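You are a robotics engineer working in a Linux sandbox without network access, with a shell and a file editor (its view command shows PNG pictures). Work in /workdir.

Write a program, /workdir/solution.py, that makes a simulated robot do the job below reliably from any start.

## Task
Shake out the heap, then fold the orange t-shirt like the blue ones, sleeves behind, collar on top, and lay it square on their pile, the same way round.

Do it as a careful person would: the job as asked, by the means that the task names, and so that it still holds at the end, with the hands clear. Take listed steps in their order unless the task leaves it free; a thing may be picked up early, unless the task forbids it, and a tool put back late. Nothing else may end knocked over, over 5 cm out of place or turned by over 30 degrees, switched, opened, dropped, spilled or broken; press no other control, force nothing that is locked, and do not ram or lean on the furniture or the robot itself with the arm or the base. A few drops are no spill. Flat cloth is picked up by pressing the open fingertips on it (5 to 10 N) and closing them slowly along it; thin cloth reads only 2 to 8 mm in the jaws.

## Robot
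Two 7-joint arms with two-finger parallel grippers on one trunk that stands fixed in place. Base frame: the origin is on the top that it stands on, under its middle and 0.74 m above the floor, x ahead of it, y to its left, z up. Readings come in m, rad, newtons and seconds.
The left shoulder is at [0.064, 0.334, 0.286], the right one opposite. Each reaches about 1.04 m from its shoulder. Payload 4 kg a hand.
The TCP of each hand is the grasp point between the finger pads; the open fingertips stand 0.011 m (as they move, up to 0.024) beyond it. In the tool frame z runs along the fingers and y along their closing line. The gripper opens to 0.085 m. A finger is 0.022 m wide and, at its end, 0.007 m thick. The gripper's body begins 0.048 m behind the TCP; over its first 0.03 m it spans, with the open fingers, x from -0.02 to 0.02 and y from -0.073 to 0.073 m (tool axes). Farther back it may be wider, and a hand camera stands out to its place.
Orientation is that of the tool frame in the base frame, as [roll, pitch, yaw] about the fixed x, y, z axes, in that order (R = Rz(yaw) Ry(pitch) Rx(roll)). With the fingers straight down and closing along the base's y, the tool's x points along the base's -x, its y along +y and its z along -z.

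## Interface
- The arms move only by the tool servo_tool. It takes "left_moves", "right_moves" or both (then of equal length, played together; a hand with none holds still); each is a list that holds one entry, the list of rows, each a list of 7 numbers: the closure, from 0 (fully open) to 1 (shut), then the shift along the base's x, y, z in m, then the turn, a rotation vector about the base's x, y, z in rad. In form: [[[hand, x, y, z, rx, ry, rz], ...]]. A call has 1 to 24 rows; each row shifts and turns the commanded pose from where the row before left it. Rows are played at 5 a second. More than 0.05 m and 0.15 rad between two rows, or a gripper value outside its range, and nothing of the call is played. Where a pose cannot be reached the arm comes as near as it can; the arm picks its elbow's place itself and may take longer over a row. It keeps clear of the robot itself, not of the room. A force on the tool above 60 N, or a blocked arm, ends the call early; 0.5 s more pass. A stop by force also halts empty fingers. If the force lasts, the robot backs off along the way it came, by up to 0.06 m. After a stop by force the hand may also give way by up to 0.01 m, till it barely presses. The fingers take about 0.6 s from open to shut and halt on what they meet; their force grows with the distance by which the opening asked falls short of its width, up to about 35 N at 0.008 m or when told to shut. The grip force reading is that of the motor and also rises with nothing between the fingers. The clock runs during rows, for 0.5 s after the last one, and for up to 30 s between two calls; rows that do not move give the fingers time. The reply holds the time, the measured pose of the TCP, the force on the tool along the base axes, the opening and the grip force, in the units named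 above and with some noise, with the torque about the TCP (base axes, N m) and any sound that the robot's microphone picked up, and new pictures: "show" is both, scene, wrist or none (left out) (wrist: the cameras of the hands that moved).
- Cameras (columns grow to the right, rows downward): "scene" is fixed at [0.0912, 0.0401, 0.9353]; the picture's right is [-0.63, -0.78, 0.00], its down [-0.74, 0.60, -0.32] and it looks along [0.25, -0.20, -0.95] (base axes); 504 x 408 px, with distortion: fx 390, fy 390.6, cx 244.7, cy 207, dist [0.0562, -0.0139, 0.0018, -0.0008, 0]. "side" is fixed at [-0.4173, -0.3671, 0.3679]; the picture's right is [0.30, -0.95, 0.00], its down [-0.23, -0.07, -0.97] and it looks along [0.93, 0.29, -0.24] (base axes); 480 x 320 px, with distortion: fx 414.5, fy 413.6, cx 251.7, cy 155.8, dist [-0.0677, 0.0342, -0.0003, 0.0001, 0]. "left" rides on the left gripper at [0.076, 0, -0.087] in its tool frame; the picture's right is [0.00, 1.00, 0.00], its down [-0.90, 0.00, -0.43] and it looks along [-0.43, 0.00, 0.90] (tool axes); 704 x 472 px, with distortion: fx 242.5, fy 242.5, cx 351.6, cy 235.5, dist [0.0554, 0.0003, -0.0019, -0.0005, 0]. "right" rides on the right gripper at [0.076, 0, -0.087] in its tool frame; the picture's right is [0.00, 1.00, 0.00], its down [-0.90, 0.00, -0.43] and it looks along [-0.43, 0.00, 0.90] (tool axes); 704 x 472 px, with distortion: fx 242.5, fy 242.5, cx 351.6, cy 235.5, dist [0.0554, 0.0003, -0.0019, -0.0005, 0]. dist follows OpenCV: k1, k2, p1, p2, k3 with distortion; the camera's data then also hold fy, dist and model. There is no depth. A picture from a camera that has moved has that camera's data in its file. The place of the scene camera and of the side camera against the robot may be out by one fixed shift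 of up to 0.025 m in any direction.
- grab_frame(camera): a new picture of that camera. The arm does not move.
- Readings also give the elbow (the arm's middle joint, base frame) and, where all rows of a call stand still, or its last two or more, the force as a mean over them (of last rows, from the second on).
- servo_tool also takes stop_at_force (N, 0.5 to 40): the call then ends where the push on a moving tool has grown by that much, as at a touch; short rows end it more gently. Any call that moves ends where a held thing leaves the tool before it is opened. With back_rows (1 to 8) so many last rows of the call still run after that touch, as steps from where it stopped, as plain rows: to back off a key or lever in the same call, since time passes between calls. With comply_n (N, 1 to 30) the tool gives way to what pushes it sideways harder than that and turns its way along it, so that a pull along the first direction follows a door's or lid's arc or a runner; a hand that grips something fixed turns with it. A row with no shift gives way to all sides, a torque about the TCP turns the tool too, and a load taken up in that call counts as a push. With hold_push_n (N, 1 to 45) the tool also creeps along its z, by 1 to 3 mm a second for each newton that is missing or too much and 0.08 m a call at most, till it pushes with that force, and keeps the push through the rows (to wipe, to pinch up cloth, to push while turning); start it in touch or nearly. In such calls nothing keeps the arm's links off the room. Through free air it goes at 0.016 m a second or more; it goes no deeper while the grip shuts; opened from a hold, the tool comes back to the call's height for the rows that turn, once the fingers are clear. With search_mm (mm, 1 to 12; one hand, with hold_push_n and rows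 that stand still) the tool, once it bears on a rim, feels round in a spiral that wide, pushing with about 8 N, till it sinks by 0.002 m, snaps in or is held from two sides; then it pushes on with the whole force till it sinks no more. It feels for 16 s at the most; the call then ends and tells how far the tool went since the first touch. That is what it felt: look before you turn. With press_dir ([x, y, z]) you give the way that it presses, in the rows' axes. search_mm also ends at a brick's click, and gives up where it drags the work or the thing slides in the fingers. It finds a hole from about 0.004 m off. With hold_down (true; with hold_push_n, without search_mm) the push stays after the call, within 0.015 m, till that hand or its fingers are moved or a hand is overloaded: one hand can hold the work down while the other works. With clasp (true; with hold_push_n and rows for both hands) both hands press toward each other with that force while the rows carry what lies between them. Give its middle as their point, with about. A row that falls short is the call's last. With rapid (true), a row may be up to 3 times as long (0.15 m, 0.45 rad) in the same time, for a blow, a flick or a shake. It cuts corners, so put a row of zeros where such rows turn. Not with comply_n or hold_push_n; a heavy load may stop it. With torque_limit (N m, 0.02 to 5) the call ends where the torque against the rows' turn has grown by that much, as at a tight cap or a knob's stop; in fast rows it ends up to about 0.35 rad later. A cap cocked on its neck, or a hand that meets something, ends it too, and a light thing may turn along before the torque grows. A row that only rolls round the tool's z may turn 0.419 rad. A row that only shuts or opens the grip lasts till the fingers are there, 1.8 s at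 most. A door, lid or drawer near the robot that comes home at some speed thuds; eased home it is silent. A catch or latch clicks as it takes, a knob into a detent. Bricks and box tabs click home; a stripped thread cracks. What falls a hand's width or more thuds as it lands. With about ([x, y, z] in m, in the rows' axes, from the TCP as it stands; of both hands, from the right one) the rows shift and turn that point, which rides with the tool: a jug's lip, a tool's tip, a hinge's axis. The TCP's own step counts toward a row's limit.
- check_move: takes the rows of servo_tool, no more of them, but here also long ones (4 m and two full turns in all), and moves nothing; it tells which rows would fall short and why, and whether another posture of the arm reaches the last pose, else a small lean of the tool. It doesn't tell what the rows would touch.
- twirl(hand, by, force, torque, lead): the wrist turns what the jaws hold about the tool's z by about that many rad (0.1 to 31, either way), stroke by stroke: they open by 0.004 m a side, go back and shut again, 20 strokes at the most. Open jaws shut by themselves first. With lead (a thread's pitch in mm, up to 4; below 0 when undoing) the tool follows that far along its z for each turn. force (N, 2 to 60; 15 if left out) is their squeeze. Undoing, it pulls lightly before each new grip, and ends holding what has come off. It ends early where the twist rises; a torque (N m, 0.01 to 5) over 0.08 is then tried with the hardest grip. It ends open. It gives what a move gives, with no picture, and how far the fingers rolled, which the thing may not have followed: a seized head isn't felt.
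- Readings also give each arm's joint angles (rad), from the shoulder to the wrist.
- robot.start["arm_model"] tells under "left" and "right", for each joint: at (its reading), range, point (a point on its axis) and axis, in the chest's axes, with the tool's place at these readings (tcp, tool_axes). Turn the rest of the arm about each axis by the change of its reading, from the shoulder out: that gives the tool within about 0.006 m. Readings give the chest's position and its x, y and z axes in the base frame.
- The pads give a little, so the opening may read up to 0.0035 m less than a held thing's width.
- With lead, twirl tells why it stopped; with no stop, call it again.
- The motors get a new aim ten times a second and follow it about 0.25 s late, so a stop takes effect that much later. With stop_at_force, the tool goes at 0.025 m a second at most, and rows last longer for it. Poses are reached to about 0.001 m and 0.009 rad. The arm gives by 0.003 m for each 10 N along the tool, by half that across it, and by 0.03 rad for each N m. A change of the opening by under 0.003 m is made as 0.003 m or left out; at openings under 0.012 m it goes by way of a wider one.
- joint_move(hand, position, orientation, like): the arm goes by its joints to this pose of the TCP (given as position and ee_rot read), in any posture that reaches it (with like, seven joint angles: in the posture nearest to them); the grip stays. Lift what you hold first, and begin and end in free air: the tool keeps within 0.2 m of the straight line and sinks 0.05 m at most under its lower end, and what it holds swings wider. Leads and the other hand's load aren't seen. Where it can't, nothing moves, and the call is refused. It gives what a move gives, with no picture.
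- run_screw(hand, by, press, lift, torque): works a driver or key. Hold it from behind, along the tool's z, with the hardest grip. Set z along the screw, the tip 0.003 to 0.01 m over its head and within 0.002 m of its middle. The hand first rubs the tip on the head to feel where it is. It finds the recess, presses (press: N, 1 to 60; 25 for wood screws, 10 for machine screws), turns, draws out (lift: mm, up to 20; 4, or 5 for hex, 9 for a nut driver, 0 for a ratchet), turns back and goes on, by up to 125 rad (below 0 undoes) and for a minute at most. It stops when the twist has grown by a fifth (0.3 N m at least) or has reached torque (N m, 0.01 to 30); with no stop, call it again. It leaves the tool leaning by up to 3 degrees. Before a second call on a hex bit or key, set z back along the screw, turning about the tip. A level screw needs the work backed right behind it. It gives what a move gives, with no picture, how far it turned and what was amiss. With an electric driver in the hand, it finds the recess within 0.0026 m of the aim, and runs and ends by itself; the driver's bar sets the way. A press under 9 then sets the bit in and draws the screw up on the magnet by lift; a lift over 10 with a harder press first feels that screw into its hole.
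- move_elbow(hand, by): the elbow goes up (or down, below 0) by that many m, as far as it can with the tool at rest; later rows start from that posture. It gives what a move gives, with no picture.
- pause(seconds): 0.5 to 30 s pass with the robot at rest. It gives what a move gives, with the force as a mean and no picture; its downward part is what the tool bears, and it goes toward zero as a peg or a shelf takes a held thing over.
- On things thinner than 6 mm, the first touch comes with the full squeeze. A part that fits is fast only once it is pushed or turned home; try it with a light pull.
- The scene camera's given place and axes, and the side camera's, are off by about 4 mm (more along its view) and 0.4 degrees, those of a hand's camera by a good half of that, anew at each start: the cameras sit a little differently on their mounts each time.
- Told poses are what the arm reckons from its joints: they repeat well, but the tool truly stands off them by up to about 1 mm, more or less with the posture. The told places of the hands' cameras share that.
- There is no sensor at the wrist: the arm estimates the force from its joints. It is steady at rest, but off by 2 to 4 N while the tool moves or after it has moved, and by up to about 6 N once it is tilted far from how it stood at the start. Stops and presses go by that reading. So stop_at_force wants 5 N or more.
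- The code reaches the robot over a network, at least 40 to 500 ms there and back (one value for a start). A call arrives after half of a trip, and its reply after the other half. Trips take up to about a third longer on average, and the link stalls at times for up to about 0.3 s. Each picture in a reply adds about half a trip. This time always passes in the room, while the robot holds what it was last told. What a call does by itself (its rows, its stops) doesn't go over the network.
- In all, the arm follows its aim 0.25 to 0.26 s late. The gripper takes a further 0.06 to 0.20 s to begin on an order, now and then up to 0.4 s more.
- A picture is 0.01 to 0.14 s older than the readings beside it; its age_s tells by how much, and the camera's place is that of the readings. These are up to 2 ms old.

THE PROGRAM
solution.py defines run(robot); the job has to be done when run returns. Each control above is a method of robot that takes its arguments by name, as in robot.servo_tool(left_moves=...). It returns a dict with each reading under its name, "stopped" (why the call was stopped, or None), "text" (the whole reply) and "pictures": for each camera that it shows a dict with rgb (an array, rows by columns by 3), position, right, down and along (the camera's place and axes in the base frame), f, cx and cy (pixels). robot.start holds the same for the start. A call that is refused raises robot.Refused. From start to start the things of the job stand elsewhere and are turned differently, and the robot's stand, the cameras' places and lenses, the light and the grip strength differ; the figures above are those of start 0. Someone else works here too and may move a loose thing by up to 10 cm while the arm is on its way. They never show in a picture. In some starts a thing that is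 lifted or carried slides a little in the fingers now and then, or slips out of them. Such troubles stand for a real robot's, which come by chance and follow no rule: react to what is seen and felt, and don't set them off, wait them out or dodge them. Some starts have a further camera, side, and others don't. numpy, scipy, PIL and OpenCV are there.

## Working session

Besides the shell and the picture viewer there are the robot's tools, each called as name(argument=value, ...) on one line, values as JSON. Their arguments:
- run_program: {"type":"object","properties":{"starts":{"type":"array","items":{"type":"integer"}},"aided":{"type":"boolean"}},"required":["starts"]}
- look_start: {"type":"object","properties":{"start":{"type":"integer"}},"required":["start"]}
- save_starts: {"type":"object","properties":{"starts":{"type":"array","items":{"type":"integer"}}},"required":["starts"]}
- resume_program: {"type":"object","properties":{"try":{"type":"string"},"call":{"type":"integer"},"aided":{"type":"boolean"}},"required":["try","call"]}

Start 0 reads:
t: 0.0
left_position: [0.4567, -0.0549, 0.3675]
left_ee_rot: [-3.141, 0.0, 3.141]
left_force: [0.0, 0.0, 0.0]
left_moment: [0.0, 0.0, 0.0]
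left_grip_width: 0.0853
left_finger_force: 0.0
left_joint angles: [0.768, 0.613, 0.0, 0.81, 0.0, 1.719, 2.374]
left_elbow: [0.2382, 0.1661, 0.6301]
right_position: [0.4235, -0.4627, 0.2818]
right_ee_rot: [3.142, 0.002, 3.141]
right_force: [0.0, 0.0, 0.0]
right_moment: [0.0, 0.0, 0.0]
right_grip_width: 0.0853
right_finger_force: 0.0
right_joint angles: [0.471, 0.323, 1.101, 1.723, -0.302, 1.279, -2.445]
right_elbow: [0.1879, -0.2751, 0.683]
chest position: [-0.0001, 0.0, 0.2857]
chest axes: [[1.0, 0.0, 0.0], [0.0, 1.0, 0.0], [0.0, 0.0, 1.0]]
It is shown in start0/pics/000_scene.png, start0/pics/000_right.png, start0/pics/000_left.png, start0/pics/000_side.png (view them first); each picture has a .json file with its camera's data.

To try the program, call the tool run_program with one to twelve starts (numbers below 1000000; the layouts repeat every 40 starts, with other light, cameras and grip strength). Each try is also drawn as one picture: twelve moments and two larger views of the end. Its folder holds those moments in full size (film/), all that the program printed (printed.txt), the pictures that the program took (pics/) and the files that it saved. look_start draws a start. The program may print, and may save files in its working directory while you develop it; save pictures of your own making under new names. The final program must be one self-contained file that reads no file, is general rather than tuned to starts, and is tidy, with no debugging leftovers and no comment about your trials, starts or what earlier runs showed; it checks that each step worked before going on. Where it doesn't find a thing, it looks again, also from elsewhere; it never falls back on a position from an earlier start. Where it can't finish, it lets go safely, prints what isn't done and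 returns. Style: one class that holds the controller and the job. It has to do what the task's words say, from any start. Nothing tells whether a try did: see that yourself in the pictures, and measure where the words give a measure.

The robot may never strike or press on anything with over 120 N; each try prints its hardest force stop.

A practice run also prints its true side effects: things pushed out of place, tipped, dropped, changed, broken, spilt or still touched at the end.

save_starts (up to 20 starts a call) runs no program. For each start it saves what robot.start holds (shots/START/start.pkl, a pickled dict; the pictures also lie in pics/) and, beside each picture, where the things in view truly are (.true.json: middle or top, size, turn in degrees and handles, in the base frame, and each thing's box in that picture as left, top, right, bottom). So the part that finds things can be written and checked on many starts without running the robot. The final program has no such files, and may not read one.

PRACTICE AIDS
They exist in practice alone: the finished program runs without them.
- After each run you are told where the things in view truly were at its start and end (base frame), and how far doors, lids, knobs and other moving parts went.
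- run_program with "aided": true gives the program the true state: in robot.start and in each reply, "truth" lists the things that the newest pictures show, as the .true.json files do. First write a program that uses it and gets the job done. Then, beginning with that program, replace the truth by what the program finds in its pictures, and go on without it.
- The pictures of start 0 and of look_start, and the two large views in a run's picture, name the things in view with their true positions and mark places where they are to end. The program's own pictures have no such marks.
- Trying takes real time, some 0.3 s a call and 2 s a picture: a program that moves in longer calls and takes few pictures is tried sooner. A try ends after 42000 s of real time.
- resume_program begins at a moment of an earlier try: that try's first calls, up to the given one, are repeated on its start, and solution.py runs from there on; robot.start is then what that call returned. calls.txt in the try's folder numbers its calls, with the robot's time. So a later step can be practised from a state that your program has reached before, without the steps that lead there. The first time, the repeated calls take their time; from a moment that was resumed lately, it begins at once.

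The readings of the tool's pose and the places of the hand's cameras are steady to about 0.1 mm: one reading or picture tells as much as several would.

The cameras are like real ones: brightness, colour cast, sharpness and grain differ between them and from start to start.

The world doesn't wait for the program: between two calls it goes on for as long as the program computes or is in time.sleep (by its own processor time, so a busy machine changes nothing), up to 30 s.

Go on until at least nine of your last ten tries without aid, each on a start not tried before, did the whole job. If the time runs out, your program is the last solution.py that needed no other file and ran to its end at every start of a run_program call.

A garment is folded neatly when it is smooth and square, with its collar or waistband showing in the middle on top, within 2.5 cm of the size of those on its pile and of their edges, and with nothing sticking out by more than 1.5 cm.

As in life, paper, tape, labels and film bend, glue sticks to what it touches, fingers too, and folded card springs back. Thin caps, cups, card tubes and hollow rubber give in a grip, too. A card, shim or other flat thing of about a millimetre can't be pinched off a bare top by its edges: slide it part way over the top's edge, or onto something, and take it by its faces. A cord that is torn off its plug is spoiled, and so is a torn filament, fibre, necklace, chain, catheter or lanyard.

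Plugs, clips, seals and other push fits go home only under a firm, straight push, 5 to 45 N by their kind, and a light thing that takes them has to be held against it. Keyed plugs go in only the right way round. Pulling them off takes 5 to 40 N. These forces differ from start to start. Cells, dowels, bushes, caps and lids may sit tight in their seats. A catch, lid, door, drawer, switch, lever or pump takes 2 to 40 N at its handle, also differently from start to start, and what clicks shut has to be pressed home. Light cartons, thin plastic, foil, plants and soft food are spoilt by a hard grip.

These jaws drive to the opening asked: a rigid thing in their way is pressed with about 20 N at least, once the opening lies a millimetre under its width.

```bash
cd /workdir; ls -laR . | head -50; nproc; free -g; python3 -c "import cv2, scipy, numpy; print(cv2.__version__, scipy.__version__, numpy.__version__)"
```

```text
.:
total 16
drwxr-xr-x  4 agent agent 4096 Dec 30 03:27 .
drwxr-xr-x 22 root  root  4096 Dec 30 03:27 ..
drwxr-xr-x  2 agent agent 4096 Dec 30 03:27 pics
drwxr-xr-x  3 agent agent 4096 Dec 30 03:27 start0

./pics:
total 8
drwxr-xr-x 2 agent agent 4096 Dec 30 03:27 .
drwxr-xr-x 4 agent agent 4096 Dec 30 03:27 ..

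./start0:
total 12
drwxr-xr-x 3 agent agent 4096 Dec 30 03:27 .
drwxr-xr-x 4 agent agent 4096 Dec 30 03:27 ..
drwxr-xr-x 2 agent agent 4096 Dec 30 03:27 pics

./start0/pics:
total 1436
drwxr-xr-x 2 agent agent   4096 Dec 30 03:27 .
drwxr-xr-x 3 agent agent   4096 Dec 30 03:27 ..
-rw-r--r-- 1 agent agent    276 Jan  1  1970 000_left.json
-rw-r--r-- 1 agent agent 464157 Jan  1  1970 000_left.png
-rw-r--r-- 1 agent agent    277 Jan  1  1970 000_right.json
-rw-r--r-- 1 agent agent 436943 Jan  1  1970 000_right.png
-rw-r--r-- 1 agent agent    278 Jan  1  1970 000_scene.json
-rw-r--r-- 1 agent agent 300959 Jan  1  1970 000_scene.png
-rw-r--r-- 1 agent agent    277 Jan  1  1970 000_side.json
-rw-r--r-- 1 agent agent 236835 Jan  1  1970 000_side.png
2
               total        used        free      shared  buff/cache   available
Mem:               3           0           3           0           0           3
Swap:              0           0           0
4.12.0 1.16.1 2.3.5
```

View /workdir/start0/pics/000_scene.png

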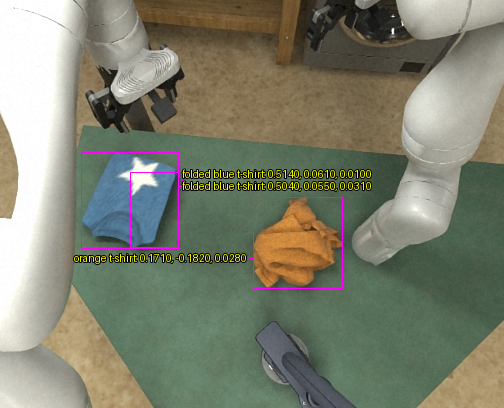

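View /workdir/start0/pics/000_right.png

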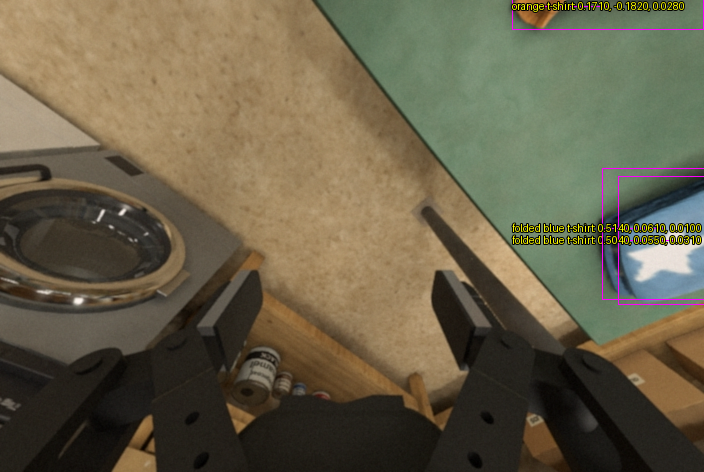

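View /workdir/start0/pics/000_left.png

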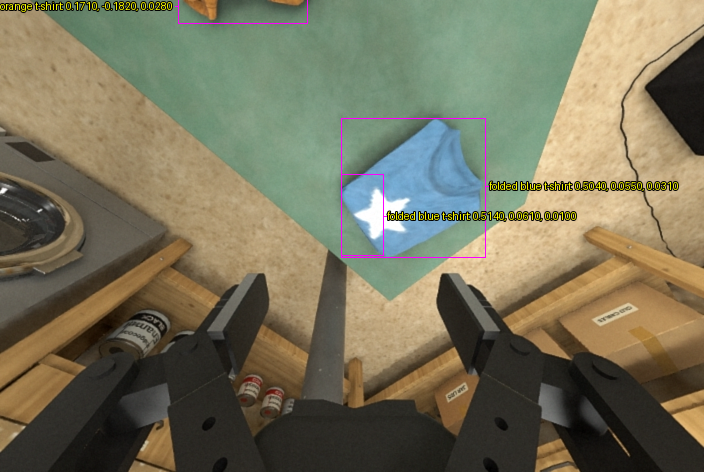

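View /workdir/start0/pics/000_side.png

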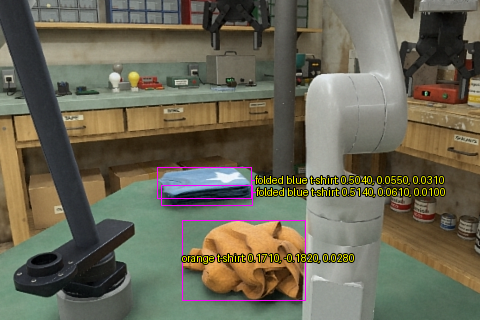

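save_starts(starts=[0,1,2,3,4,5,6,7,8,9,10,11,12,13,14,15,16,17,18,19])

```text
shots/0: start.pkl, pics/000_scene.true.json, pics/000_right.true.json, pics/000_left.true.json, pics/000_side.true.json
shots/1: start.pkl, pics/000_scene.true.json, pics/000_right.true.json, pics/000_left.true.json, pics/000_side.true.json
shots/2: start.pkl, pics/000_scene.true.json, pics/000_right.true.json, pics/000_left.true.json, pics/000_side.true.json
shots/3: start.pkl, pics/000_scene.true.json, pics/000_right.true.json, pics/000_left.true.json, pics/000_side.true.json
shots/4: start.pkl, pics/000_scene.true.json, pics/000_right.true.json, pics/000_left.true.json, pics/000_side.true.json
shots/5: start.pkl, pics/000_scene.true.json, pics/000_right.true.json, pics/000_left.true.json, pics/000_side.true.json
shots/6: start.pkl, pics/000_scene.true.json, pics/000_right.true.json, pics/000_left.true.json, pics/000_side.true.json
shots/7: start.pkl, pics/000_scene.true.json, pics/000_right.true.json, pics/000_left.true.json, pics/000_side.true.json
shots/8: start.pkl, pics/000_scene.true.json, pics/000_right.true.json, pics/000_left.true.json, pics/000_side.true.json
shots/9: start.pkl, pics/000_scene.true.json, pics/000_right.true.json, pics/000_left.true.json, pics/000_side.true.json
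shots/10: start.pkl, pics/000_scene.true.json, pics/000_right.true.json, pics/000_left.true.json, pics/000_side.true.json
shots/11: start.pkl, pics/000_scene.true.json, pics/000_right.true.json, pics/000_left.true.json, pics/000_side.true.json
shots/12: start.pkl, pics/000_scene.true.json, pics/000_right.true.json, pics/000_left.true.json, pics/000_side.true.json
shots/13: start.pkl, pics/000_scene.true.json, pics/000_right.true.json, pics/000_left.true.json, pics/000_side.true.json
shots/14: start.pkl, pics/000_scene.true.json, pics/000_right.true.json, pics/000_left.true.json, pics/000_side.true.json
shots/15: start.pkl, pics/000_scene.true.json, pics/000_right.true.json, pics/000_left.true.json, pics/000_side.true.json
shots/16: start.pkl, pics/000_scene.true.json, pics/000_right.true.json, pics/000_left.true.json, pics/000_side.true.json
shots/17: start.pkl, pics/000_scene.true.json, pics/000_right.true.json, pics/000_left.true.json, pics/000_side.true.json
shots/18: start.pkl, pics/000_scene.true.json, pics/000_right.true.json, pics/000_left.true.json, pics/000_side.true.json
shots/19: start.pkl, pics/000_scene.true.json, pics/000_right.true.json, pics/000_left.true.json, pics/000_side.true.json
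```

```bash
cd /workdir; cat start0/pics/*.json; ls -R shots | head -40
```

```text
{"position": [0.3817, -0.0551, 0.4544], "right": [0.0001, 1.0, -0.0004], "down": [0.9026, 0.0001, 0.4306], "along": [0.4306, -0.0004, -0.9026], "f": 242.5, "cx": 351.6, "cy": 235.5, "fy": 242.5, "dist": [0.0554, 0.0003, -0.0019, -0.0005, 0], "model": "radial", "age_s": 0.033}{"position": [0.3479, -0.4636, 0.3681], "right": [-0.0004, 1.0, -0.0005], "down": [0.9021, 0.0006, 0.4317], "along": [0.4317, -0.0003, -0.9021], "f": 242.5, "cx": 351.6, "cy": 235.5, "fy": 242.5, "dist": [0.0554, 0.0003, -0.0019, -0.0005, 0], "model": "radial", "age_s": 0.051}{"position": [0.0912, 0.0401, 0.9353], "right": [-0.6276, -0.7785, 0.0], "down": [-0.7384, 0.5953, -0.3168], "along": [0.2467, -0.1989, -0.9485], "f": 390.0, "cx": 244.7, "cy": 207.0, "fy": 390.6, "dist": [0.0562, -0.0139, 0.0018, -0.0008, 0], "model": "radial", "age_s": 0.046}{"position": [-0.4173, -0.3671, 0.3679], "right": [0.2974, -0.9548, 0.0], "down": [-0.2325, -0.0724, -0.9699], "along": [0.926, 0.2884, -0.2435], "f": 414.5, "cx": 251.7, "cy": 155.8, "fy": 413.6, "dist": [-0.0677, 0.0342, -0.0003, 0.0001, 0], "model": "radial", "age_s": 0.03}shots:
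0
1
10
11
12
13
14
15
16
17
18
19
2
3
4
5
6
7
8
9

shots/0:
pics
start.pkl

shots/0/pics:
000_left.json
000_left.png
000_left.true.json
000_right.json
000_right.png
000_right.true.json
000_scene.json
000_scene.png
000_scene.true.json
000_side.json
000_side.png
000_side.true.json
```

save_starts(starts=[20,21,22,23,24,25,26,27,28,29,30,31,32,33,34,35,36,37,38,39])

```text
shots/20: start.pkl, pics/000_scene.true.json, pics/000_right.true.json, pics/000_left.true.json, pics/000_side.true.json
shots/21: start.pkl, pics/000_scene.true.json, pics/000_right.true.json, pics/000_left.true.json, pics/000_side.true.json
shots/22: start.pkl, pics/000_scene.true.json, pics/000_right.true.json, pics/000_left.true.json, pics/000_side.true.json
shots/23: start.pkl, pics/000_scene.true.json, pics/000_right.true.json, pics/000_left.true.json, pics/000_side.true.json
shots/24: start.pkl, pics/000_scene.true.json, pics/000_right.true.json, pics/000_left.true.json, pics/000_side.true.json
shots/25: start.pkl, pics/000_scene.true.json, pics/000_right.true.json, pics/000_left.true.json, pics/000_side.true.json
shots/26: start.pkl, pics/000_scene.true.json, pics/000_right.true.json, pics/000_left.true.json, pics/000_side.true.json
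shots/27: start.pkl, pics/000_scene.true.json, pics/000_right.true.json, pics/000_left.true.json, pics/000_side.true.json
shots/28: start.pkl, pics/000_scene.true.json, pics/000_right.true.json, pics/000_left.true.json, pics/000_side.true.json
shots/29: start.pkl, pics/000_scene.true.json, pics/000_right.true.json, pics/000_left.true.json, pics/000_side.true.json
shots/30: start.pkl, pics/000_scene.true.json, pics/000_right.true.json, pics/000_left.true.json, pics/000_side.true.json
shots/31: start.pkl, pics/000_scene.true.json, pics/000_right.true.json, pics/000_left.true.json, pics/000_side.true.json
shots/32: start.pkl, pics/000_scene.true.json, pics/000_right.true.json, pics/000_left.true.json, pics/000_side.true.json
shots/33: start.pkl, pics/000_scene.true.json, pics/000_right.true.json, pics/000_left.true.json, pics/000_side.true.json
shots/34: start.pkl, pics/000_scene.true.json, pics/000_right.true.json, pics/000_left.true.json, pics/000_side.true.json
shots/35: start.pkl, pics/000_scene.true.json, pics/000_right.true.json, pics/000_left.true.json, pics/000_side.true.json
shots/36: start.pkl, pics/000_scene.true.json, pics/000_right.true.json, pics/000_left.true.json, pics/000_side.true.json
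shots/37: start.pkl, pics/000_scene.true.json, pics/000_right.true.json, pics/000_left.true.json, pics/000_side.true.json
shots/38: start.pkl, pics/000_scene.true.json, pics/000_right.true.json, pics/000_left.true.json, pics/000_side.true.json
shots/39: start.pkl, pics/000_scene.true.json, pics/000_right.true.json, pics/000_left.true.json, pics/000_side.true.json
```

```bash
cd /workdir; cat shots/0/pics/000_scene.true.json; echo; python3 -c "
import pickle
s=pickle.load(open('shots/0/start.pkl','rb'))
for k,v in s.items():
    if k=='pictures':
        for c,p in v.items(): print(c,{a:(b if a!='rgb' else b.shape) for a,b in p.items()})
    else: print(k,repr(v))
"
```

```text
{"time_s": 0.0, "things": [{"name": "orange t-shirt", "centre": [0.171, -0.182, 0.028], "corners": [[0.136, -0.067, 0.012], [0.098, -0.267, 0.011], [0.243, -0.285, 0.007], [0.228, -0.101, 0.038]], "top_z": 0.073, "own_corners": [[0.127, -0.133, 0.002], [0.105, -0.222, 0.002], [0.116, -0.261, 0.001], [0.178, -0.089, 0.001]], "lies_open": 0.2, "neck": [0.243, -0.254, 0.002], "box": [253, 197, 342, 288]}, {"name": "folded blue t-shirt", "centre": [0.504, 0.055, 0.031], "size": [0.189, 0.229, 0.021], "yaw": 34.0, "tilt": 0, "foot_top_z": [0.021, 0.042], "box": [81, 152, 178, 248]}, {"name": "folded blue t-shirt", "centre": [0.514, 0.061, 0.01], "size": [0.189, 0.229, 0.021], "yaw": 31.0, "tilt": 0, "foot_top_z": [-0.002, 0.022], "box": [130, 172, 178, 247]}]}
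stopped None
text 't: 0.0\nleft_position: [0.4567, -0.0549, 0.3675]\nleft_ee_rot: [-3.141, 0.0, 3.141]\nleft_force: [0.0, 0.0, 0.0]\nleft_moment: [0.0, 0.0, 0.0]\nleft_grip_width: 0.0853\nleft_finger_force: 0.0\nleft_joint angles: [0.768, 0.613, 0.0, 0.81, 0.0, 1.719, 2.374]\nleft_elbow: [0.2382, 0.1661, 0.6301]\nright_position: [0.4235, -0.4627, 0.2818]\nright_ee_rot: [3.142, 0.002, 3.141]\nright_force: [0.0, 0.0, 0.0]\nright_moment: [0.0, 0.0, 0.0]\nright_grip_width: 0.0853\nright_finger_force: 0.0\nright_joint angles: [0.471, 0.323, 1.101, 1.723, -0.302, 1.279, -2.445]\nright_elbow: [0.1879, -0.2751, 0.683]\nchest position: [-0.0001, 0.0, 0.2857]\nchest axes: [[1.0, 0.0, 0.0], [0.0, 1.0, 0.0], [0.0, 0.0, 1.0]]'
t 0.0
left_position [0.4567, -0.0549, 0.3675]
left_ee_rot [-3.141, 0.0, 3.141]
left_force [0.0, 0.0, 0.0]
left_moment [0.0, 0.0, 0.0]
left_grip_width 0.0853
left_finger_force 0.0
left_joint angles [0.768, 0.613, 0.0, 0.81, 0.0, 1.719, 2.374]
left_elbow [0.2382, 0.1661, 0.6301]
right_position [0.4235, -0.4627, 0.2818]
right_ee_rot [3.142, 0.002, 3.141]
right_force [0.0, 0.0, 0.0]
right_moment [0.0, 0.0, 0.0]
right_grip_width 0.0853
right_finger_force 0.0
right_joint angles [0.471, 0.323, 1.101, 1.723, -0.302, 1.279, -2.445]
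right_elbow [0.1879, -0.2751, 0.683]
chest position [-0.0001, 0.0, 0.2857]
chest axes [[1.0, 0.0, 0.0], [0.0, 1.0, 0.0], [0.0, 0.0, 1.0]]
scene {'position': array([0.0912, 0.0401, 0.9353]), 'right': array([-0.6276, -0.7785,  0.    ]), 'down': array([-0.7384,  0.5953, -0.3168]), 'along': array([ 0.2467, -0.1989, -0.9485]), 'f': 390.0, 'cx': 244.7, 'cy': 207.0, 'fy': 390.6, 'dist': array([ 0.0562, -0.0139,  0.0018, -0.0008,  0.    ]), 'model': 'radial', 'age_s': 0.046, 'rgb': (408, 504, 3)}
right {'position': array([ 0.3479, -0.4636,  0.3681]), 'right': array([-4.e-04,  1.e+00, -5.e-04]), 'down': array([9.021e-01, 6.000e-04, 4.317e-01]), 'along': array([ 4.317e-01, -3.000e-04, -9.021e-01]), 'f': 242.5, 'cx': 351.6, 'cy': 235.5, 'fy': 242.5, 'dist': array([ 0.0554,  0.0003, -0.0019, -0.0005,  0.    ]), 'model': 'radial', 'age_s': 0.051, 'rgb': (472, 704, 3)}
left {'position': array([ 0.3817, -0.0551,  0.4544]), 'right': array([ 1.e-04,  1.e+00, -4.e-04]), 'down': array([9.026e-01, 1.000e-04, 4.306e-01]), 'along': array([ 4.306e-01, -4.000e-04, -9.026e-01]), 'f': 242.5, 'cx': 351.6, 'cy': 235.5, 'fy': 242.5, 'dist': array([ 0.0554,  0.0003, -0.0019, -0.0005,  0.    ]), 'model': 'radial', 'age_s': 0.033, 'rgb': (472, 704, 3)}
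side {'position': array([-0.4173, -0.3671,  0.3679]), 'right': array([ 0.2974, -0.9548,  0.    ]), 'down': array([-0.2325, -0.0724, -0.9699]), 'along': array([ 0.926 ,  0.2884, -0.2435]), 'f': 414.5, 'cx': 251.7, 'cy': 155.8, 'fy': 413.6, 'dist': array([-0.0677,  0.0342, -0.0003,  0.0001,  0.    ]), 'model': 'radial', 'age_s': 0.03, 'rgb': (320, 480, 3)}
arm_model {'left': {'at': [0.76829, 0.61191, 0.00017, 0.80913, 0.0, 1.72002, 2.3733], 'range': [[-3.05433, 3.05433], [-2.19911, 2.19911], [-3.05433, 3.05433], [0.03491, 2.53073], [-3.05433, 3.05433], [-2.04204, 2.04204], [-3.05433, 3.05433]], 'point': [[0.06, 0.33, -0.1283], [0.0637, 0.3339, 0.0], [0.1551, 0.2545, 0.1722], [0.2375, 0.1659, 0.3444], [0.3813, 0.0181, 0.3755], [0.4566, -0.0548, 0.3913], [0.4565, -0.055, 0.2239]], 'axis': [[0.0, 0.0, -1.0], [0.6949, 0.7191, 0.0], [0.4131, -0.3992, 0.8185], [0.6948, 0.7192, 0.0001], [0.7112, -0.687, 0.1492], [0.6948, 0.7192, 0.0], [0.0004, -0.0004, -1.0]], 'slides': [False, False, False, False, False, False, False], 'tcp': [0.4566, -0.055, 0.0818], 'tool_axes': [[-1.0, -0.0001, -0.0004], [-0.0001, 1.0, -0.0004], [0.0004, -0.0004, -1.0]]}, 'right': {'at': [0.47141, 0.32358, 1.1006, 1.72247, -0.30107, 1.2795, -2.44503], 'range': [[-3.05433, 3.05433], [-2.19911, 2.19911], [-3.05433, 3.05433], [0.03491, 2.53073], [-3.05433, 3.05433], [-2.04204, 2.04204], [-3.05433, 3.05433]], 'point': [[0.06, -0.33, -0.1283], [0.0624, -0.3348, 0.0], [0.1249, -0.3101, 0.1995], [0.1881, -0.2747, 0.3971], [0.3449, -0.3977, 0.3358], [0.4229, -0.4626, 0.3055], [0.4233, -0.4626, 0.1381]], 'axis': [[0.0, 0.0, 1.0], [-0.4541, 0.8909, 0.0], [-0.2834, -0.1444, -0.9481], [0.5473, 0.7874, -0.2835], [-0.7356, 0.6142, 0.2857], [0.6411, 0.7675, 0.0007], [-0.0017, 0.0005, 1.0]], 'slides': [False, False, False, False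, False, False, False], 'tcp': [0.4235, -0.4626, -0.004], 'tool_axes': [[-1.0, -0.0007, -0.0017], [-0.0007, 1.0, -0.0005], [0.0017, -0.0005, -1.0]]}}
```

```bash
cd /workdir; mkdir -p dev v; cat > dev/mont.py <<'E'
import cv2,numpy as np,sys
def mont(files,cols,scale=1,labels=None):
    ims=[]
    for i,f in enumerate(files):
        im=cv2.imread(f) if isinstance(f,str) else f.copy()
        if im is None: im=np.zeros_like(ims[0]); 
        else:
            if scale!=1: im=cv2.resize(im,None,fx=scale,fy=scale,interpolation=cv2.INTER_AREA if scale<1 else cv2.INTER_CUBIC)
        if labels: cv2.putText(im,str(labels[i]),(3,16),0,0.55,(0,255,255),2)
        ims.append(im)
    h=max(i.shape[0] for i in ims);w=max(i.shape[1] for i in ims)
    rows=(len(ims)+cols-1)//cols
    out=np.zeros((rows*h,cols*w,3),np.uint8)
    for i,im in enumerate(ims):
        out[i//cols*h:i//cols*h+im.shape[0],i%cols*w:i%cols*w+im.shape[1]]=im
    return out
E
cd dev; python3 -c "
from mont import *
for k in range(2):
    r=range(k*20,k*20+20)
    cv2.imwrite(f'../v/sc{k}.png',mont([f'../shots/{i}/pics/000_scene.png' for i in r],5,0.75,list(r)))
"
cd ..; python3 -c "
import json,pickle
for i in range(40):
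    s=pickle.load(open(f'shots/{i}/start.pkl','rb'))
    t=json.load(open(f'shots/{i}/pics/000_scene.true.json'))['things']
    print(i,list(s['pictures']),s['pictures']['scene']['position'],s['left_position'],s['right_position'],s['chest position'],s['arm_model']['left']['point'][0])
    for a in t: print('    ',a['name'],a['centre'],a.get('size'),a.get('yaw'),a.get('top_z'),a.get('foot_top_z'))
"
```

```text
0 ['scene', 'right', 'left', 'side'] [0.0912 0.0401 0.9353] [0.4567, -0.0549, 0.3675] [0.4235, -0.4627, 0.2818] [-0.0001, 0.0, 0.2857] [0.06, 0.33, -0.1283]
     orange t-shirt [0.171, -0.182, 0.028] None None 0.073 None
     folded blue t-shirt [0.504, 0.055, 0.031] [0.189, 0.229, 0.021] 34.0 None [0.021, 0.042]
     folded blue t-shirt [0.514, 0.061, 0.01] [0.189, 0.229, 0.021] 31.0 None [-0.002, 0.022]
1 ['scene', 'right', 'left', 'side'] [ 0.3878 -0.2031  0.992 ] [0.4555, -0.0594, 0.3658] [0.3752, -0.4748, 0.3565] [-0.0001, -0.0001, 0.2857] [0.06, 0.33, -0.1283]
     orange t-shirt [0.208, -0.172, 0.027] None None 0.077 None
     folded blue t-shirt [0.559, 0.057, 0.031] [0.189, 0.229, 0.021] 53.0 None [0.021, 0.042]
     folded blue t-shirt [0.56, 0.061, 0.01] [0.189, 0.229, 0.021] 51.0 None [-0.002, 0.022]
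2 ['scene', 'right', 'left', 'side'] [0.115  0.0548 0.8822] [0.4756, 0.2628, 0.2665] [0.4417, -0.1276, 0.3054] [0.0001, -0.0001, 0.2859] [0.06, 0.33, -0.1283]
     orange t-shirt [0.349, 0.042, 0.028] None None 0.073 None
     folded blue t-shirt [0.437, 0.457, 0.031] [0.189, 0.229, 0.021] 91.0 None [0.021, 0.042]
     folded blue t-shirt [0.438, 0.466, 0.01] [0.189, 0.229, 0.021] 88.0 None [-0.002, 0.022]
3 ['scene', 'right', 'left', 'side'] [0.0569 0.0895 1.0071] [0.4599, -0.0068, 0.3661] [0.4027, -0.584, 0.353] [0.0, -0.0001, 0.286] [0.06, 0.33, -0.1283]
     orange t-shirt [0.167, -0.134, 0.027] None None 0.077 None
     folded blue t-shirt [0.438, 0.062, 0.031] [0.189, 0.229, 0.021] 27.0 None [0.021, 0.042]
     folded blue t-shirt [0.446, 0.063, 0.01] [0.189, 0.229, 0.021] 25.0 None [-0.002, 0.022]
4 ['scene', 'right', 'left', 'side'] [0.1221 0.058  0.9481] [0.4544, -0.0693, 0.3673] [0.4227, -0.4942, 0.3041] [-0.0, 0.0, 0.2858] [0.06, 0.33, -0.1283]
     orange t-shirt [0.181, -0.181, 0.028] None None 0.073 None
     folded blue t-shirt [0.482, 0.015, 0.031] [0.189, 0.229, 0.021] 40.0 None [0.021, 0.042]
     folded blue t-shirt [0.493, 0.023, 0.01] [0.189, 0.229, 0.021] 37.0 None [-0.002, 0.022]
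5 ['scene', 'right', 'left', 'side'] [0.1251 0.0884 0.8647] [0.4349, 0.1488, 0.2844] [0.43, -0.1604, 0.338] [0.0, 0.0002, 0.2859] [0.06, 0.33, -0.1283]
     orange t-shirt [0.355, -0.02, 0.028] None None 0.073 None
     folded blue t-shirt [0.425, 0.386, 0.031] [0.189, 0.229, 0.021] 82.0 None [0.021, 0.042]
     folded blue t-shirt [0.428, 0.4, 0.01] [0.189, 0.229, 0.021] 79.0 None [-0.002, 0.022]
6 ['scene', 'right', 'left', 'side'] [ 0.3615 -0.2487  0.9858] [0.4543, -0.0694, 0.3659] [0.4134, -0.4713, 0.3431] [0.0001, 0.0, 0.2857] [0.06, 0.33, -0.1283]
     orange t-shirt [0.193, -0.197, 0.027] None None 0.077 None
     folded blue t-shirt [0.479, -0.007, 0.031] [0.189, 0.229, 0.021] 64.0 None [0.021, 0.042]
     folded blue t-shirt [0.481, -0.002, 0.01] [0.189, 0.229, 0.021] 61.0 None [-0.002, 0.022]
7 ['scene', 'right', 'left', 'side'] [0.1009 0.0746 0.9762] [0.4581, -0.0401, 0.3663] [0.3753, -0.5502, 0.3427] [-0.0001, -0.0001, 0.2859] [0.06, 0.33, -0.1283]
     orange t-shirt [0.196, -0.16, 0.027] None None 0.077 None
     folded blue t-shirt [0.509, 0.046, 0.031] [0.189, 0.229, 0.021] 32.0 None [0.021, 0.042]
     folded blue t-shirt [0.519, 0.051, 0.01] [0.189, 0.229, 0.021] 29.0 None [-0.002, 0.022]
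8 ['scene', 'right', 'left', 'side'] [ 0.076  -0.2975  0.9781] [0.452, -0.0856, 0.2781] [0.4195, -0.5425, 0.2959] [-0.0002, 0.0001, 0.2858] [0.06, 0.33, -0.1283]
     orange t-shirt [0.173, -0.181, 0.028] None None 0.073 None
     folded blue t-shirt [0.497, 0.0, 0.031] [0.189, 0.229, 0.021] 50.0 None [0.021, 0.042]
     folded blue t-shirt [0.499, 0.005, 0.01] [0.189, 0.229, 0.021] 48.0 None [-0.002, 0.022]
9 ['scene', 'right', 'left', 'side'] [0.1332 0.0965 0.9625] [0.5434, 0.0134, 0.2849] [0.4675, -0.385, 0.2913] [-0.0, 0.0001, 0.2859] [0.06, 0.33, -0.1283]
     orange t-shirt [0.229, -0.082, 0.027] None None 0.077 None
     folded blue t-shirt [0.498, 0.109, 0.031] [0.189, 0.229, 0.021] 53.0 None [0.021, 0.042]
     folded blue t-shirt [0.499, 0.113, 0.01] [0.189, 0.229, 0.021] 50.0 None [-0.002, 0.022]
10 ['scene', 'right', 'left', 'side'] [0.0905 0.0323 0.8625] [0.4493, 0.0993, 0.3] [0.4813, -0.2528, 0.3184] [-0.0, -0.0, 0.2857] [0.06, 0.33, -0.1283]
     orange t-shirt [0.367, -0.068, 0.028] None None 0.073 None
     folded blue t-shirt [0.445, 0.266, 0.031] [0.189, 0.229, 0.021] 87.0 None [0.021, 0.042]
     folded blue t-shirt [0.446, 0.278, 0.01] [0.189, 0.229, 0.021] 84.0 None [-0.002, 0.022]
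11 ['scene', 'right', 'left', 'side'] [ 0.4029 -0.4143  1.0186] [0.4564, -0.0513, 0.3668] [0.4484, -0.6042, 0.279] [-0.0, 0.0, 0.2859] [0.06, 0.33, -0.1283]
     orange t-shirt [0.191, -0.182, 0.027] None None 0.077 None
     folded blue t-shirt [0.48, 0.025, 0.031] [0.189, 0.229, 0.021] 56.0 None [0.021, 0.042]
     folded blue t-shirt [0.48, 0.027, 0.01] [0.189, 0.229, 0.021] 53.0 None [-0.002, 0.022]
12 ['scene', 'right', 'left', 'side'] [0.136  0.0294 0.9652] [0.4584, -0.0277, 0.3659] [0.4554, -0.4901, 0.2579] [-0.0002, -0.0, 0.2857] [0.06, 0.33, -0.1283]
     orange t-shirt [0.16, -0.191, 0.027] None None 0.077 None
     folded blue t-shirt [0.449, -0.006, 0.031] [0.189, 0.229, 0.021] 50.0 None [0.021, 0.042]
     folded blue t-shirt [0.452, -0.001, 0.01] [0.189, 0.229, 0.021] 47.0 None [-0.002, 0.022]
13 ['scene', 'right', 'left', 'side'] [ 0.0769 -0.0793  0.9432] [0.458, -0.0387, 0.3656] [0.4146, -0.5241, 0.3338] [-0.0001, -0.0001, 0.2857] [0.06, 0.33, -0.1283]
     orange t-shirt [0.248, -0.122, 0.027] None None 0.077 None
14 ['scene', 'right', 'left', 'side'] [-0.0028 -0.1225  0.9297] [0.4599, -0.0176, 0.3673] [0.3867, -0.4364, 0.3641] [0.0, 0.0001, 0.2859] [0.06, 0.33, -0.1283]
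     orange t-shirt [0.184, -0.199, 0.028] None None 0.073 None
     folded blue t-shirt [0.513, 0.063, 0.031] [0.189, 0.229, 0.021] 42.0 None [0.021, 0.042]
     folded blue t-shirt [0.523, 0.07, 0.01] [0.189, 0.229, 0.021] 39.0 None [-0.002, 0.022]
15 ['scene', 'right', 'left', 'side'] [ 0.0901 -0.1548  1.0312] [0.4591, -0.0243, 0.3673] [0.3564, -0.4995, 0.3499] [-0.0, -0.0001, 0.2859] [0.06, 0.33, -0.1283]
     orange t-shirt [0.146, -0.095, 0.028] None None 0.073 None
     folded blue t-shirt [0.445, 0.095, 0.031] [0.189, 0.229, 0.021] 46.0 None [0.021, 0.042]
     folded blue t-shirt [0.452, 0.1, 0.01] [0.189, 0.229, 0.021] 43.0 None [-0.002, 0.022]
16 ['scene', 'right', 'left', 'side'] [-0.0804  0.0276  1.294 ] [0.453, -0.0774, 0.3658] [0.4333, -0.4532, 0.3301] [-0.0, -0.0001, 0.2859] [0.06, 0.33, -0.1283]
     orange t-shirt [0.134, -0.14, 0.027] None None 0.077 None
     folded blue t-shirt [0.506, 0.071, 0.031] [0.189, 0.229, 0.021] 54.0 None [0.021, 0.042]
     folded blue t-shirt [0.507, 0.074, 0.01] [0.189, 0.229, 0.021] 51.0 None [-0.002, 0.022]
17 ['scene', 'right', 'left', 'side'] [0.039  0.0126 0.8688] [0.3838, 0.2536, 0.3433] [0.4337, -0.153, 0.3255] [-0.0001, -0.0001, 0.2859] [0.06, 0.33, -0.1283]
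     orange t-shirt [0.369, 0.035, 0.028] None None 0.073 None
     folded blue t-shirt [0.435, 0.353, 0.031] [0.189, 0.229, 0.021] 92.0 None [0.021, 0.042]
     folded blue t-shirt [0.435, 0.36, 0.01] [0.189, 0.229, 0.021] 90.0 None [-0.002, 0.022]
18 ['scene', 'right', 'left', 'side'] [ 0.1309 -0.1614  0.9658] [0.4551, -0.0622, 0.3672] [0.3682, -0.4419, 0.3501] [0.0, -0.0001, 0.2857] [0.06, 0.33, -0.1283]
     orange t-shirt [0.187, -0.19, 0.028] None None 0.073 None
     folded blue t-shirt [0.457, -0.018, 0.031] [0.189, 0.229, 0.021] 36.0 None [0.021, 0.042]
     folded blue t-shirt [0.468, -0.01, 0.01] [0.189, 0.229, 0.021] 34.0 None [-0.002, 0.022]
19 ['scene', 'right', 'left', 'side'] [ 0.1468 -0.0696  1.0433] [0.4597, -0.0174, 0.3676] [0.4746, -0.5644, 0.2758] [0.0001, 0.0, 0.2859] [0.06, 0.33, -0.1283]
     orange t-shirt [0.133, -0.149, 0.028] None None 0.073 None
     folded blue t-shirt [0.446, 0.06, 0.031] [0.189, 0.229, 0.021] 26.0 None [0.021, 0.042]
     folded blue t-shirt [0.453, 0.06, 0.01] [0.189, 0.229, 0.021] 23.0 None [-0.002, 0.022]
20 ['scene', 'right', 'left', 'side'] [ 0.0533 -0.0187  1.0097] [0.4565, -0.0533, 0.368] [0.3671, -0.5482, 0.3548] [0.0001, 0.0, 0.2858] [0.06, 0.33, -0.1283]
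     orange t-shirt [0.146, -0.165, 0.028] None None 0.073 None
     folded blue t-shirt [0.441, 0.029, 0.031] [0.189, 0.229, 0.021] 54.0 None [0.021, 0.042]
     folded blue t-shirt [0.441, 0.033, 0.01] [0.189, 0.229, 0.021] 51.0 None [-0.002, 0.022]
21 ['scene', 'right', 'left', 'side'] [ 0.1648 -0.1478  1.0075] [0.4525, -0.0819, 0.3413] [0.4064, -0.49, 0.3407] [0.0001, -0.0001, 0.2858] [0.06, 0.33, -0.1283]
     orange t-shirt [0.186, -0.134, 0.027] None None 0.077 None
     folded blue t-shirt [0.456, 0.047, 0.031] [0.189, 0.229, 0.021] 35.0 None [0.021, 0.042]
     folded blue t-shirt [0.468, 0.054, 0.01] [0.189, 0.229, 0.021] 33.0 None [-0.002, 0.022]
22 ['scene', 'right', 'left', 'side'] [-0.1125 -0.2388  1.2297] [0.4567, -0.0548, 0.3637] [0.4188, -0.4336, 0.2575] [-0.0, 0.0001, 0.2858] [0.06, 0.33, -0.1283]
     orange t-shirt [0.185, -0.198, 0.028] None None 0.073 None
     folded blue t-shirt [0.47, 0.018, 0.031] [0.189, 0.229, 0.021] 71.0 None [0.021, 0.042]
     folded blue t-shirt [0.476, 0.027, 0.01] [0.189, 0.229, 0.021] 68.0 None [-0.002, 0.022]
23 ['scene', 'right', 'left', 'side'] [ 0.3635 -0.1876  1.0737] [0.4568, -0.055, 0.3662] [0.4241, -0.6217, 0.2898] [-0.0, -0.0001, 0.2858] [0.06, 0.33, -0.1283]
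     orange t-shirt [0.167, -0.134, 0.027] None None 0.077 None
     folded blue t-shirt [0.491, 0.072, 0.031] [0.189, 0.229, 0.021] 54.0 None [0.021, 0.042]
     folded blue t-shirt [0.491, 0.075, 0.01] [0.189, 0.229, 0.021] 51.0 None [-0.002, 0.022]
24 ['scene', 'right', 'left', 'side'] [ 0.229  -0.094   0.9196] [0.4516, 0.085, 0.2568] [0.4766, -0.351, 0.2796] [-0.0, 0.0001, 0.2857] [0.06, 0.33, -0.1283]
     orange t-shirt [0.349, -0.047, 0.027] None None 0.077 None
     folded blue t-shirt [0.436, 0.283, 0.031] [0.189, 0.229, 0.021] 103.0 None [0.021, 0.042]
     folded blue t-shirt [0.434, 0.285, 0.01] [0.189, 0.229, 0.021] 100.0 None [-0.002, 0.022]
25 ['scene', 'right', 'left', 'side'] [ 0.025  -0.1888  0.9125] [0.4575, -0.0449, 0.3674] [0.4155, -0.4315, 0.2888] [-0.0, 0.0001, 0.286] [0.06, 0.33, -0.1283]
     orange t-shirt [0.269, -0.116, 0.028] None None 0.073 None
26 ['scene', 'right', 'left', 'side'] [ 0.1702 -0.3558  1.0133] [0.4558, -0.0571, 0.3677] [0.4502, -0.6025, 0.2611] [-0.0001, -0.0001, 0.2857] [0.06, 0.33, -0.1283]
     orange t-shirt [0.186, -0.197, 0.028] None None 0.073 None
     folded blue t-shirt [0.503, 0.052, 0.031] [0.189, 0.229, 0.021] 39.0 None [0.021, 0.042]
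     folded blue t-shirt [0.515, 0.06, 0.01] [0.189, 0.229, 0.021] 36.0 None [-0.002, 0.022]
27 ['scene', 'right', 'left', 'side'] [ 0.198  -0.3003  1.037 ] [0.4572, -0.0515, 0.3671] [0.4319, -0.5979, 0.2977] [-0.0001, -0.0001, 0.2857] [0.06, 0.33, -0.1283]
     orange t-shirt [0.201, -0.155, 0.028] None None 0.073 None
     folded blue t-shirt [0.553, 0.068, 0.031] [0.189, 0.229, 0.021] 55.0 None [0.021, 0.042]
     folded blue t-shirt [0.553, 0.071, 0.01] [0.189, 0.229, 0.021] 52.0 None [-0.002, 0.022]
28 ['scene', 'right', 'left', 'side'] [ 0.2068 -0.255   1.0515] [0.4596, -0.0125, 0.3665] [0.4364, -0.6131, 0.2727] [-0.0001, -0.0002, 0.2857] [0.06, 0.33, -0.1283]
     orange t-shirt [0.16, -0.193, 0.027] None None 0.077 None
     folded blue t-shirt [0.545, 0.025, 0.031] [0.189, 0.229, 0.021] 46.0 None [0.021, 0.042]
     folded blue t-shirt [0.552, 0.03, 0.01] [0.189, 0.229, 0.021] 43.0 None [-0.002, 0.022]
29 ['scene', 'right', 'left', 'side'] [ 0.052  -0.3619  1.0158] [0.5383, -0.074, 0.2913] [0.4898, -0.5667, 0.3058] [0.0003, 0.0001, 0.2857] [0.06, 0.33, -0.1283]
     orange t-shirt [0.081, -0.151, 0.028] None None 0.073 None
     folded blue t-shirt [0.412, 0.053, 0.031] [0.189, 0.229, 0.021] 56.0 None [0.021, 0.042]
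     folded blue t-shirt [0.412, 0.056, 0.01] [0.189, 0.229, 0.021] 53.0 None [-0.002, 0.022]
30 ['scene', 'right', 'left', 'side'] [0.2051 0.0315 0.8921] [0.3675, 0.0783, 0.3645] [0.4775, -0.26, 0.3386] [-0.0001, -0.0, 0.2858] [0.06, 0.33, -0.1283]
     orange t-shirt [0.362, -0.07, 0.028] None None 0.073 None
     folded blue t-shirt [0.426, 0.311, 0.031] [0.189, 0.229, 0.021] 74.0 None [0.021, 0.042]
     folded blue t-shirt [0.431, 0.319, 0.01] [0.189, 0.229, 0.021] 71.0 None [-0.002, 0.022]
31 ['scene', 'right', 'left', 'side'] [ 0.1436 -0.197   0.9837] [0.4515, -0.0854, 0.2739] [0.3666, -0.4954, 0.338] [-0.0001, 0.0, 0.2859] [0.06, 0.33, -0.1283]
     orange t-shirt [0.222, -0.151, 0.028] None None 0.073 None
     folded blue t-shirt [0.545, 0.073, 0.031] [0.189, 0.229, 0.021] 30.0 None [0.021, 0.042]
     folded blue t-shirt [0.554, 0.077, 0.01] [0.189, 0.229, 0.021] 28.0 None [-0.002, 0.022]
32 ['scene', 'right', 'left', 'side'] [ 0.2124 -0.1233  0.9428] [0.4591, 0.0094, 0.3672] [0.4512, -0.4499, 0.2874] [-0.0001, -0.0, 0.2859] [0.06, 0.33, -0.1283]
     orange t-shirt [0.371, -0.108, 0.028] None None 0.073 None
     folded blue t-shirt [0.427, 0.242, 0.031] [0.189, 0.229, 0.021] 84.0 None [0.021, 0.042]
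     folded blue t-shirt [0.429, 0.256, 0.01] [0.189, 0.229, 0.021] 81.0 None [-0.002, 0.022]
33 ['scene', 'right', 'left', 'side'] [ 0.2037 -0.0211  0.9197] [0.4411, 0.1294, 0.2583] [0.4665, -0.2787, 0.339] [-0.0001, 0.0001, 0.2858] [0.06, 0.33, -0.1283]
     orange t-shirt [0.364, -0.07, 0.028] None None 0.073 None
     folded blue t-shirt [0.423, 0.319, 0.031] [0.189, 0.229, 0.021] 99.0 None [0.021, 0.042]
     folded blue t-shirt [0.42, 0.321, 0.01] [0.189, 0.229, 0.021] 97.0 None [-0.002, 0.022]
34 ['scene', 'right', 'left', 'side'] [-0.0293  0.1824  0.8381] [0.4291, 0.3338, 0.2893] [0.3759, -0.0168, 0.2826] [-0.0, -0.0001, 0.2858] [0.06, 0.33, -0.1283]
     orange t-shirt [0.299, 0.089, 0.028] None None 0.073 None
     folded blue t-shirt [0.369, 0.449, 0.031] [0.189, 0.229, 0.021] 65.0 None [0.021, 0.042]
     folded blue t-shirt [0.375, 0.45, 0.01] [0.189, 0.229, 0.021] 63.0 None [-0.002, 0.022]
35 ['scene', 'right', 'left', 'side'] [0.0516 0.0438 1.0038] [0.4588, -0.029, 0.3675] [0.3486, -0.5212, 0.368] [-0.0001, -0.0001, 0.2859] [0.06, 0.33, -0.1283]
     orange t-shirt [0.166, -0.12, 0.028] None None 0.073 None
     folded blue t-shirt [0.505, 0.098, 0.031] [0.189, 0.229, 0.021] 60.0 None [0.021, 0.042]
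     folded blue t-shirt [0.505, 0.101, 0.01] [0.189, 0.229, 0.021] 57.0 None [-0.002, 0.022]
36 ['scene', 'right', 'left', 'side'] [ 0.1788 -0.4341  1.0302] [0.4576, -0.0478, 0.3674] [0.4129, -0.6294, 0.3147] [-0.0, -0.0, 0.2858] [0.06, 0.33, -0.1283]
     orange t-shirt [0.179, -0.18, 0.028] None None 0.073 None
     folded blue t-shirt [0.449, -0.011, 0.031] [0.189, 0.229, 0.021] 42.0 None [0.021, 0.042]
     folded blue t-shirt [0.458, -0.005, 0.01] [0.189, 0.229, 0.021] 40.0 None [-0.002, 0.022]
37 ['scene', 'right', 'left', 'side'] [ 0.303  -0.1231  0.995 ] [0.3689, -0.0738, 0.3364] [0.3825, -0.4965, 0.3454] [0.0001, -0.0, 0.2856] [0.06, 0.33, -0.1283]
     orange t-shirt [0.173, -0.181, 0.028] None None 0.073 None
     folded blue t-shirt [0.472, 0.017, 0.031] [0.189, 0.229, 0.021] 31.0 None [0.021, 0.042]
     folded blue t-shirt [0.482, 0.02, 0.01] [0.189, 0.229, 0.021] 28.0 None [-0.002, 0.022]
38 ['scene', 'right', 'left', 'side'] [ 0.1397 -0.0167  0.9747] [0.536, -0.0885, 0.2685] [0.4227, -0.4751, 0.3423] [-0.0001, 0.0, 0.286] [0.06, 0.33, -0.1283]
     orange t-shirt [0.222, -0.16, 0.028] None None 0.073 None
     folded blue t-shirt [0.504, 0.032, 0.031] [0.189, 0.229, 0.021] 30.0 None [0.021, 0.042]
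     folded blue t-shirt [0.513, 0.035, 0.01] [0.189, 0.229, 0.021] 27.0 None [-0.002, 0.022]
39 ['scene', 'right', 'left', 'side'] [0.1508 0.0225 0.9938] [0.4597, -0.0064, 0.3659] [0.4277, -0.3983, 0.3327] [0.0001, -0.0001, 0.2857] [0.06, 0.33, -0.1283]
     orange t-shirt [0.173, -0.066, 0.027] None None 0.077 None
     folded blue t-shirt [0.476, 0.147, 0.031] [0.189, 0.229, 0.021] 53.0 None [0.021, 0.042]
     folded blue t-shirt [0.477, 0.151, 0.01] [0.189, 0.229, 0.021] 51.0 None [-0.002, 0.022]
```

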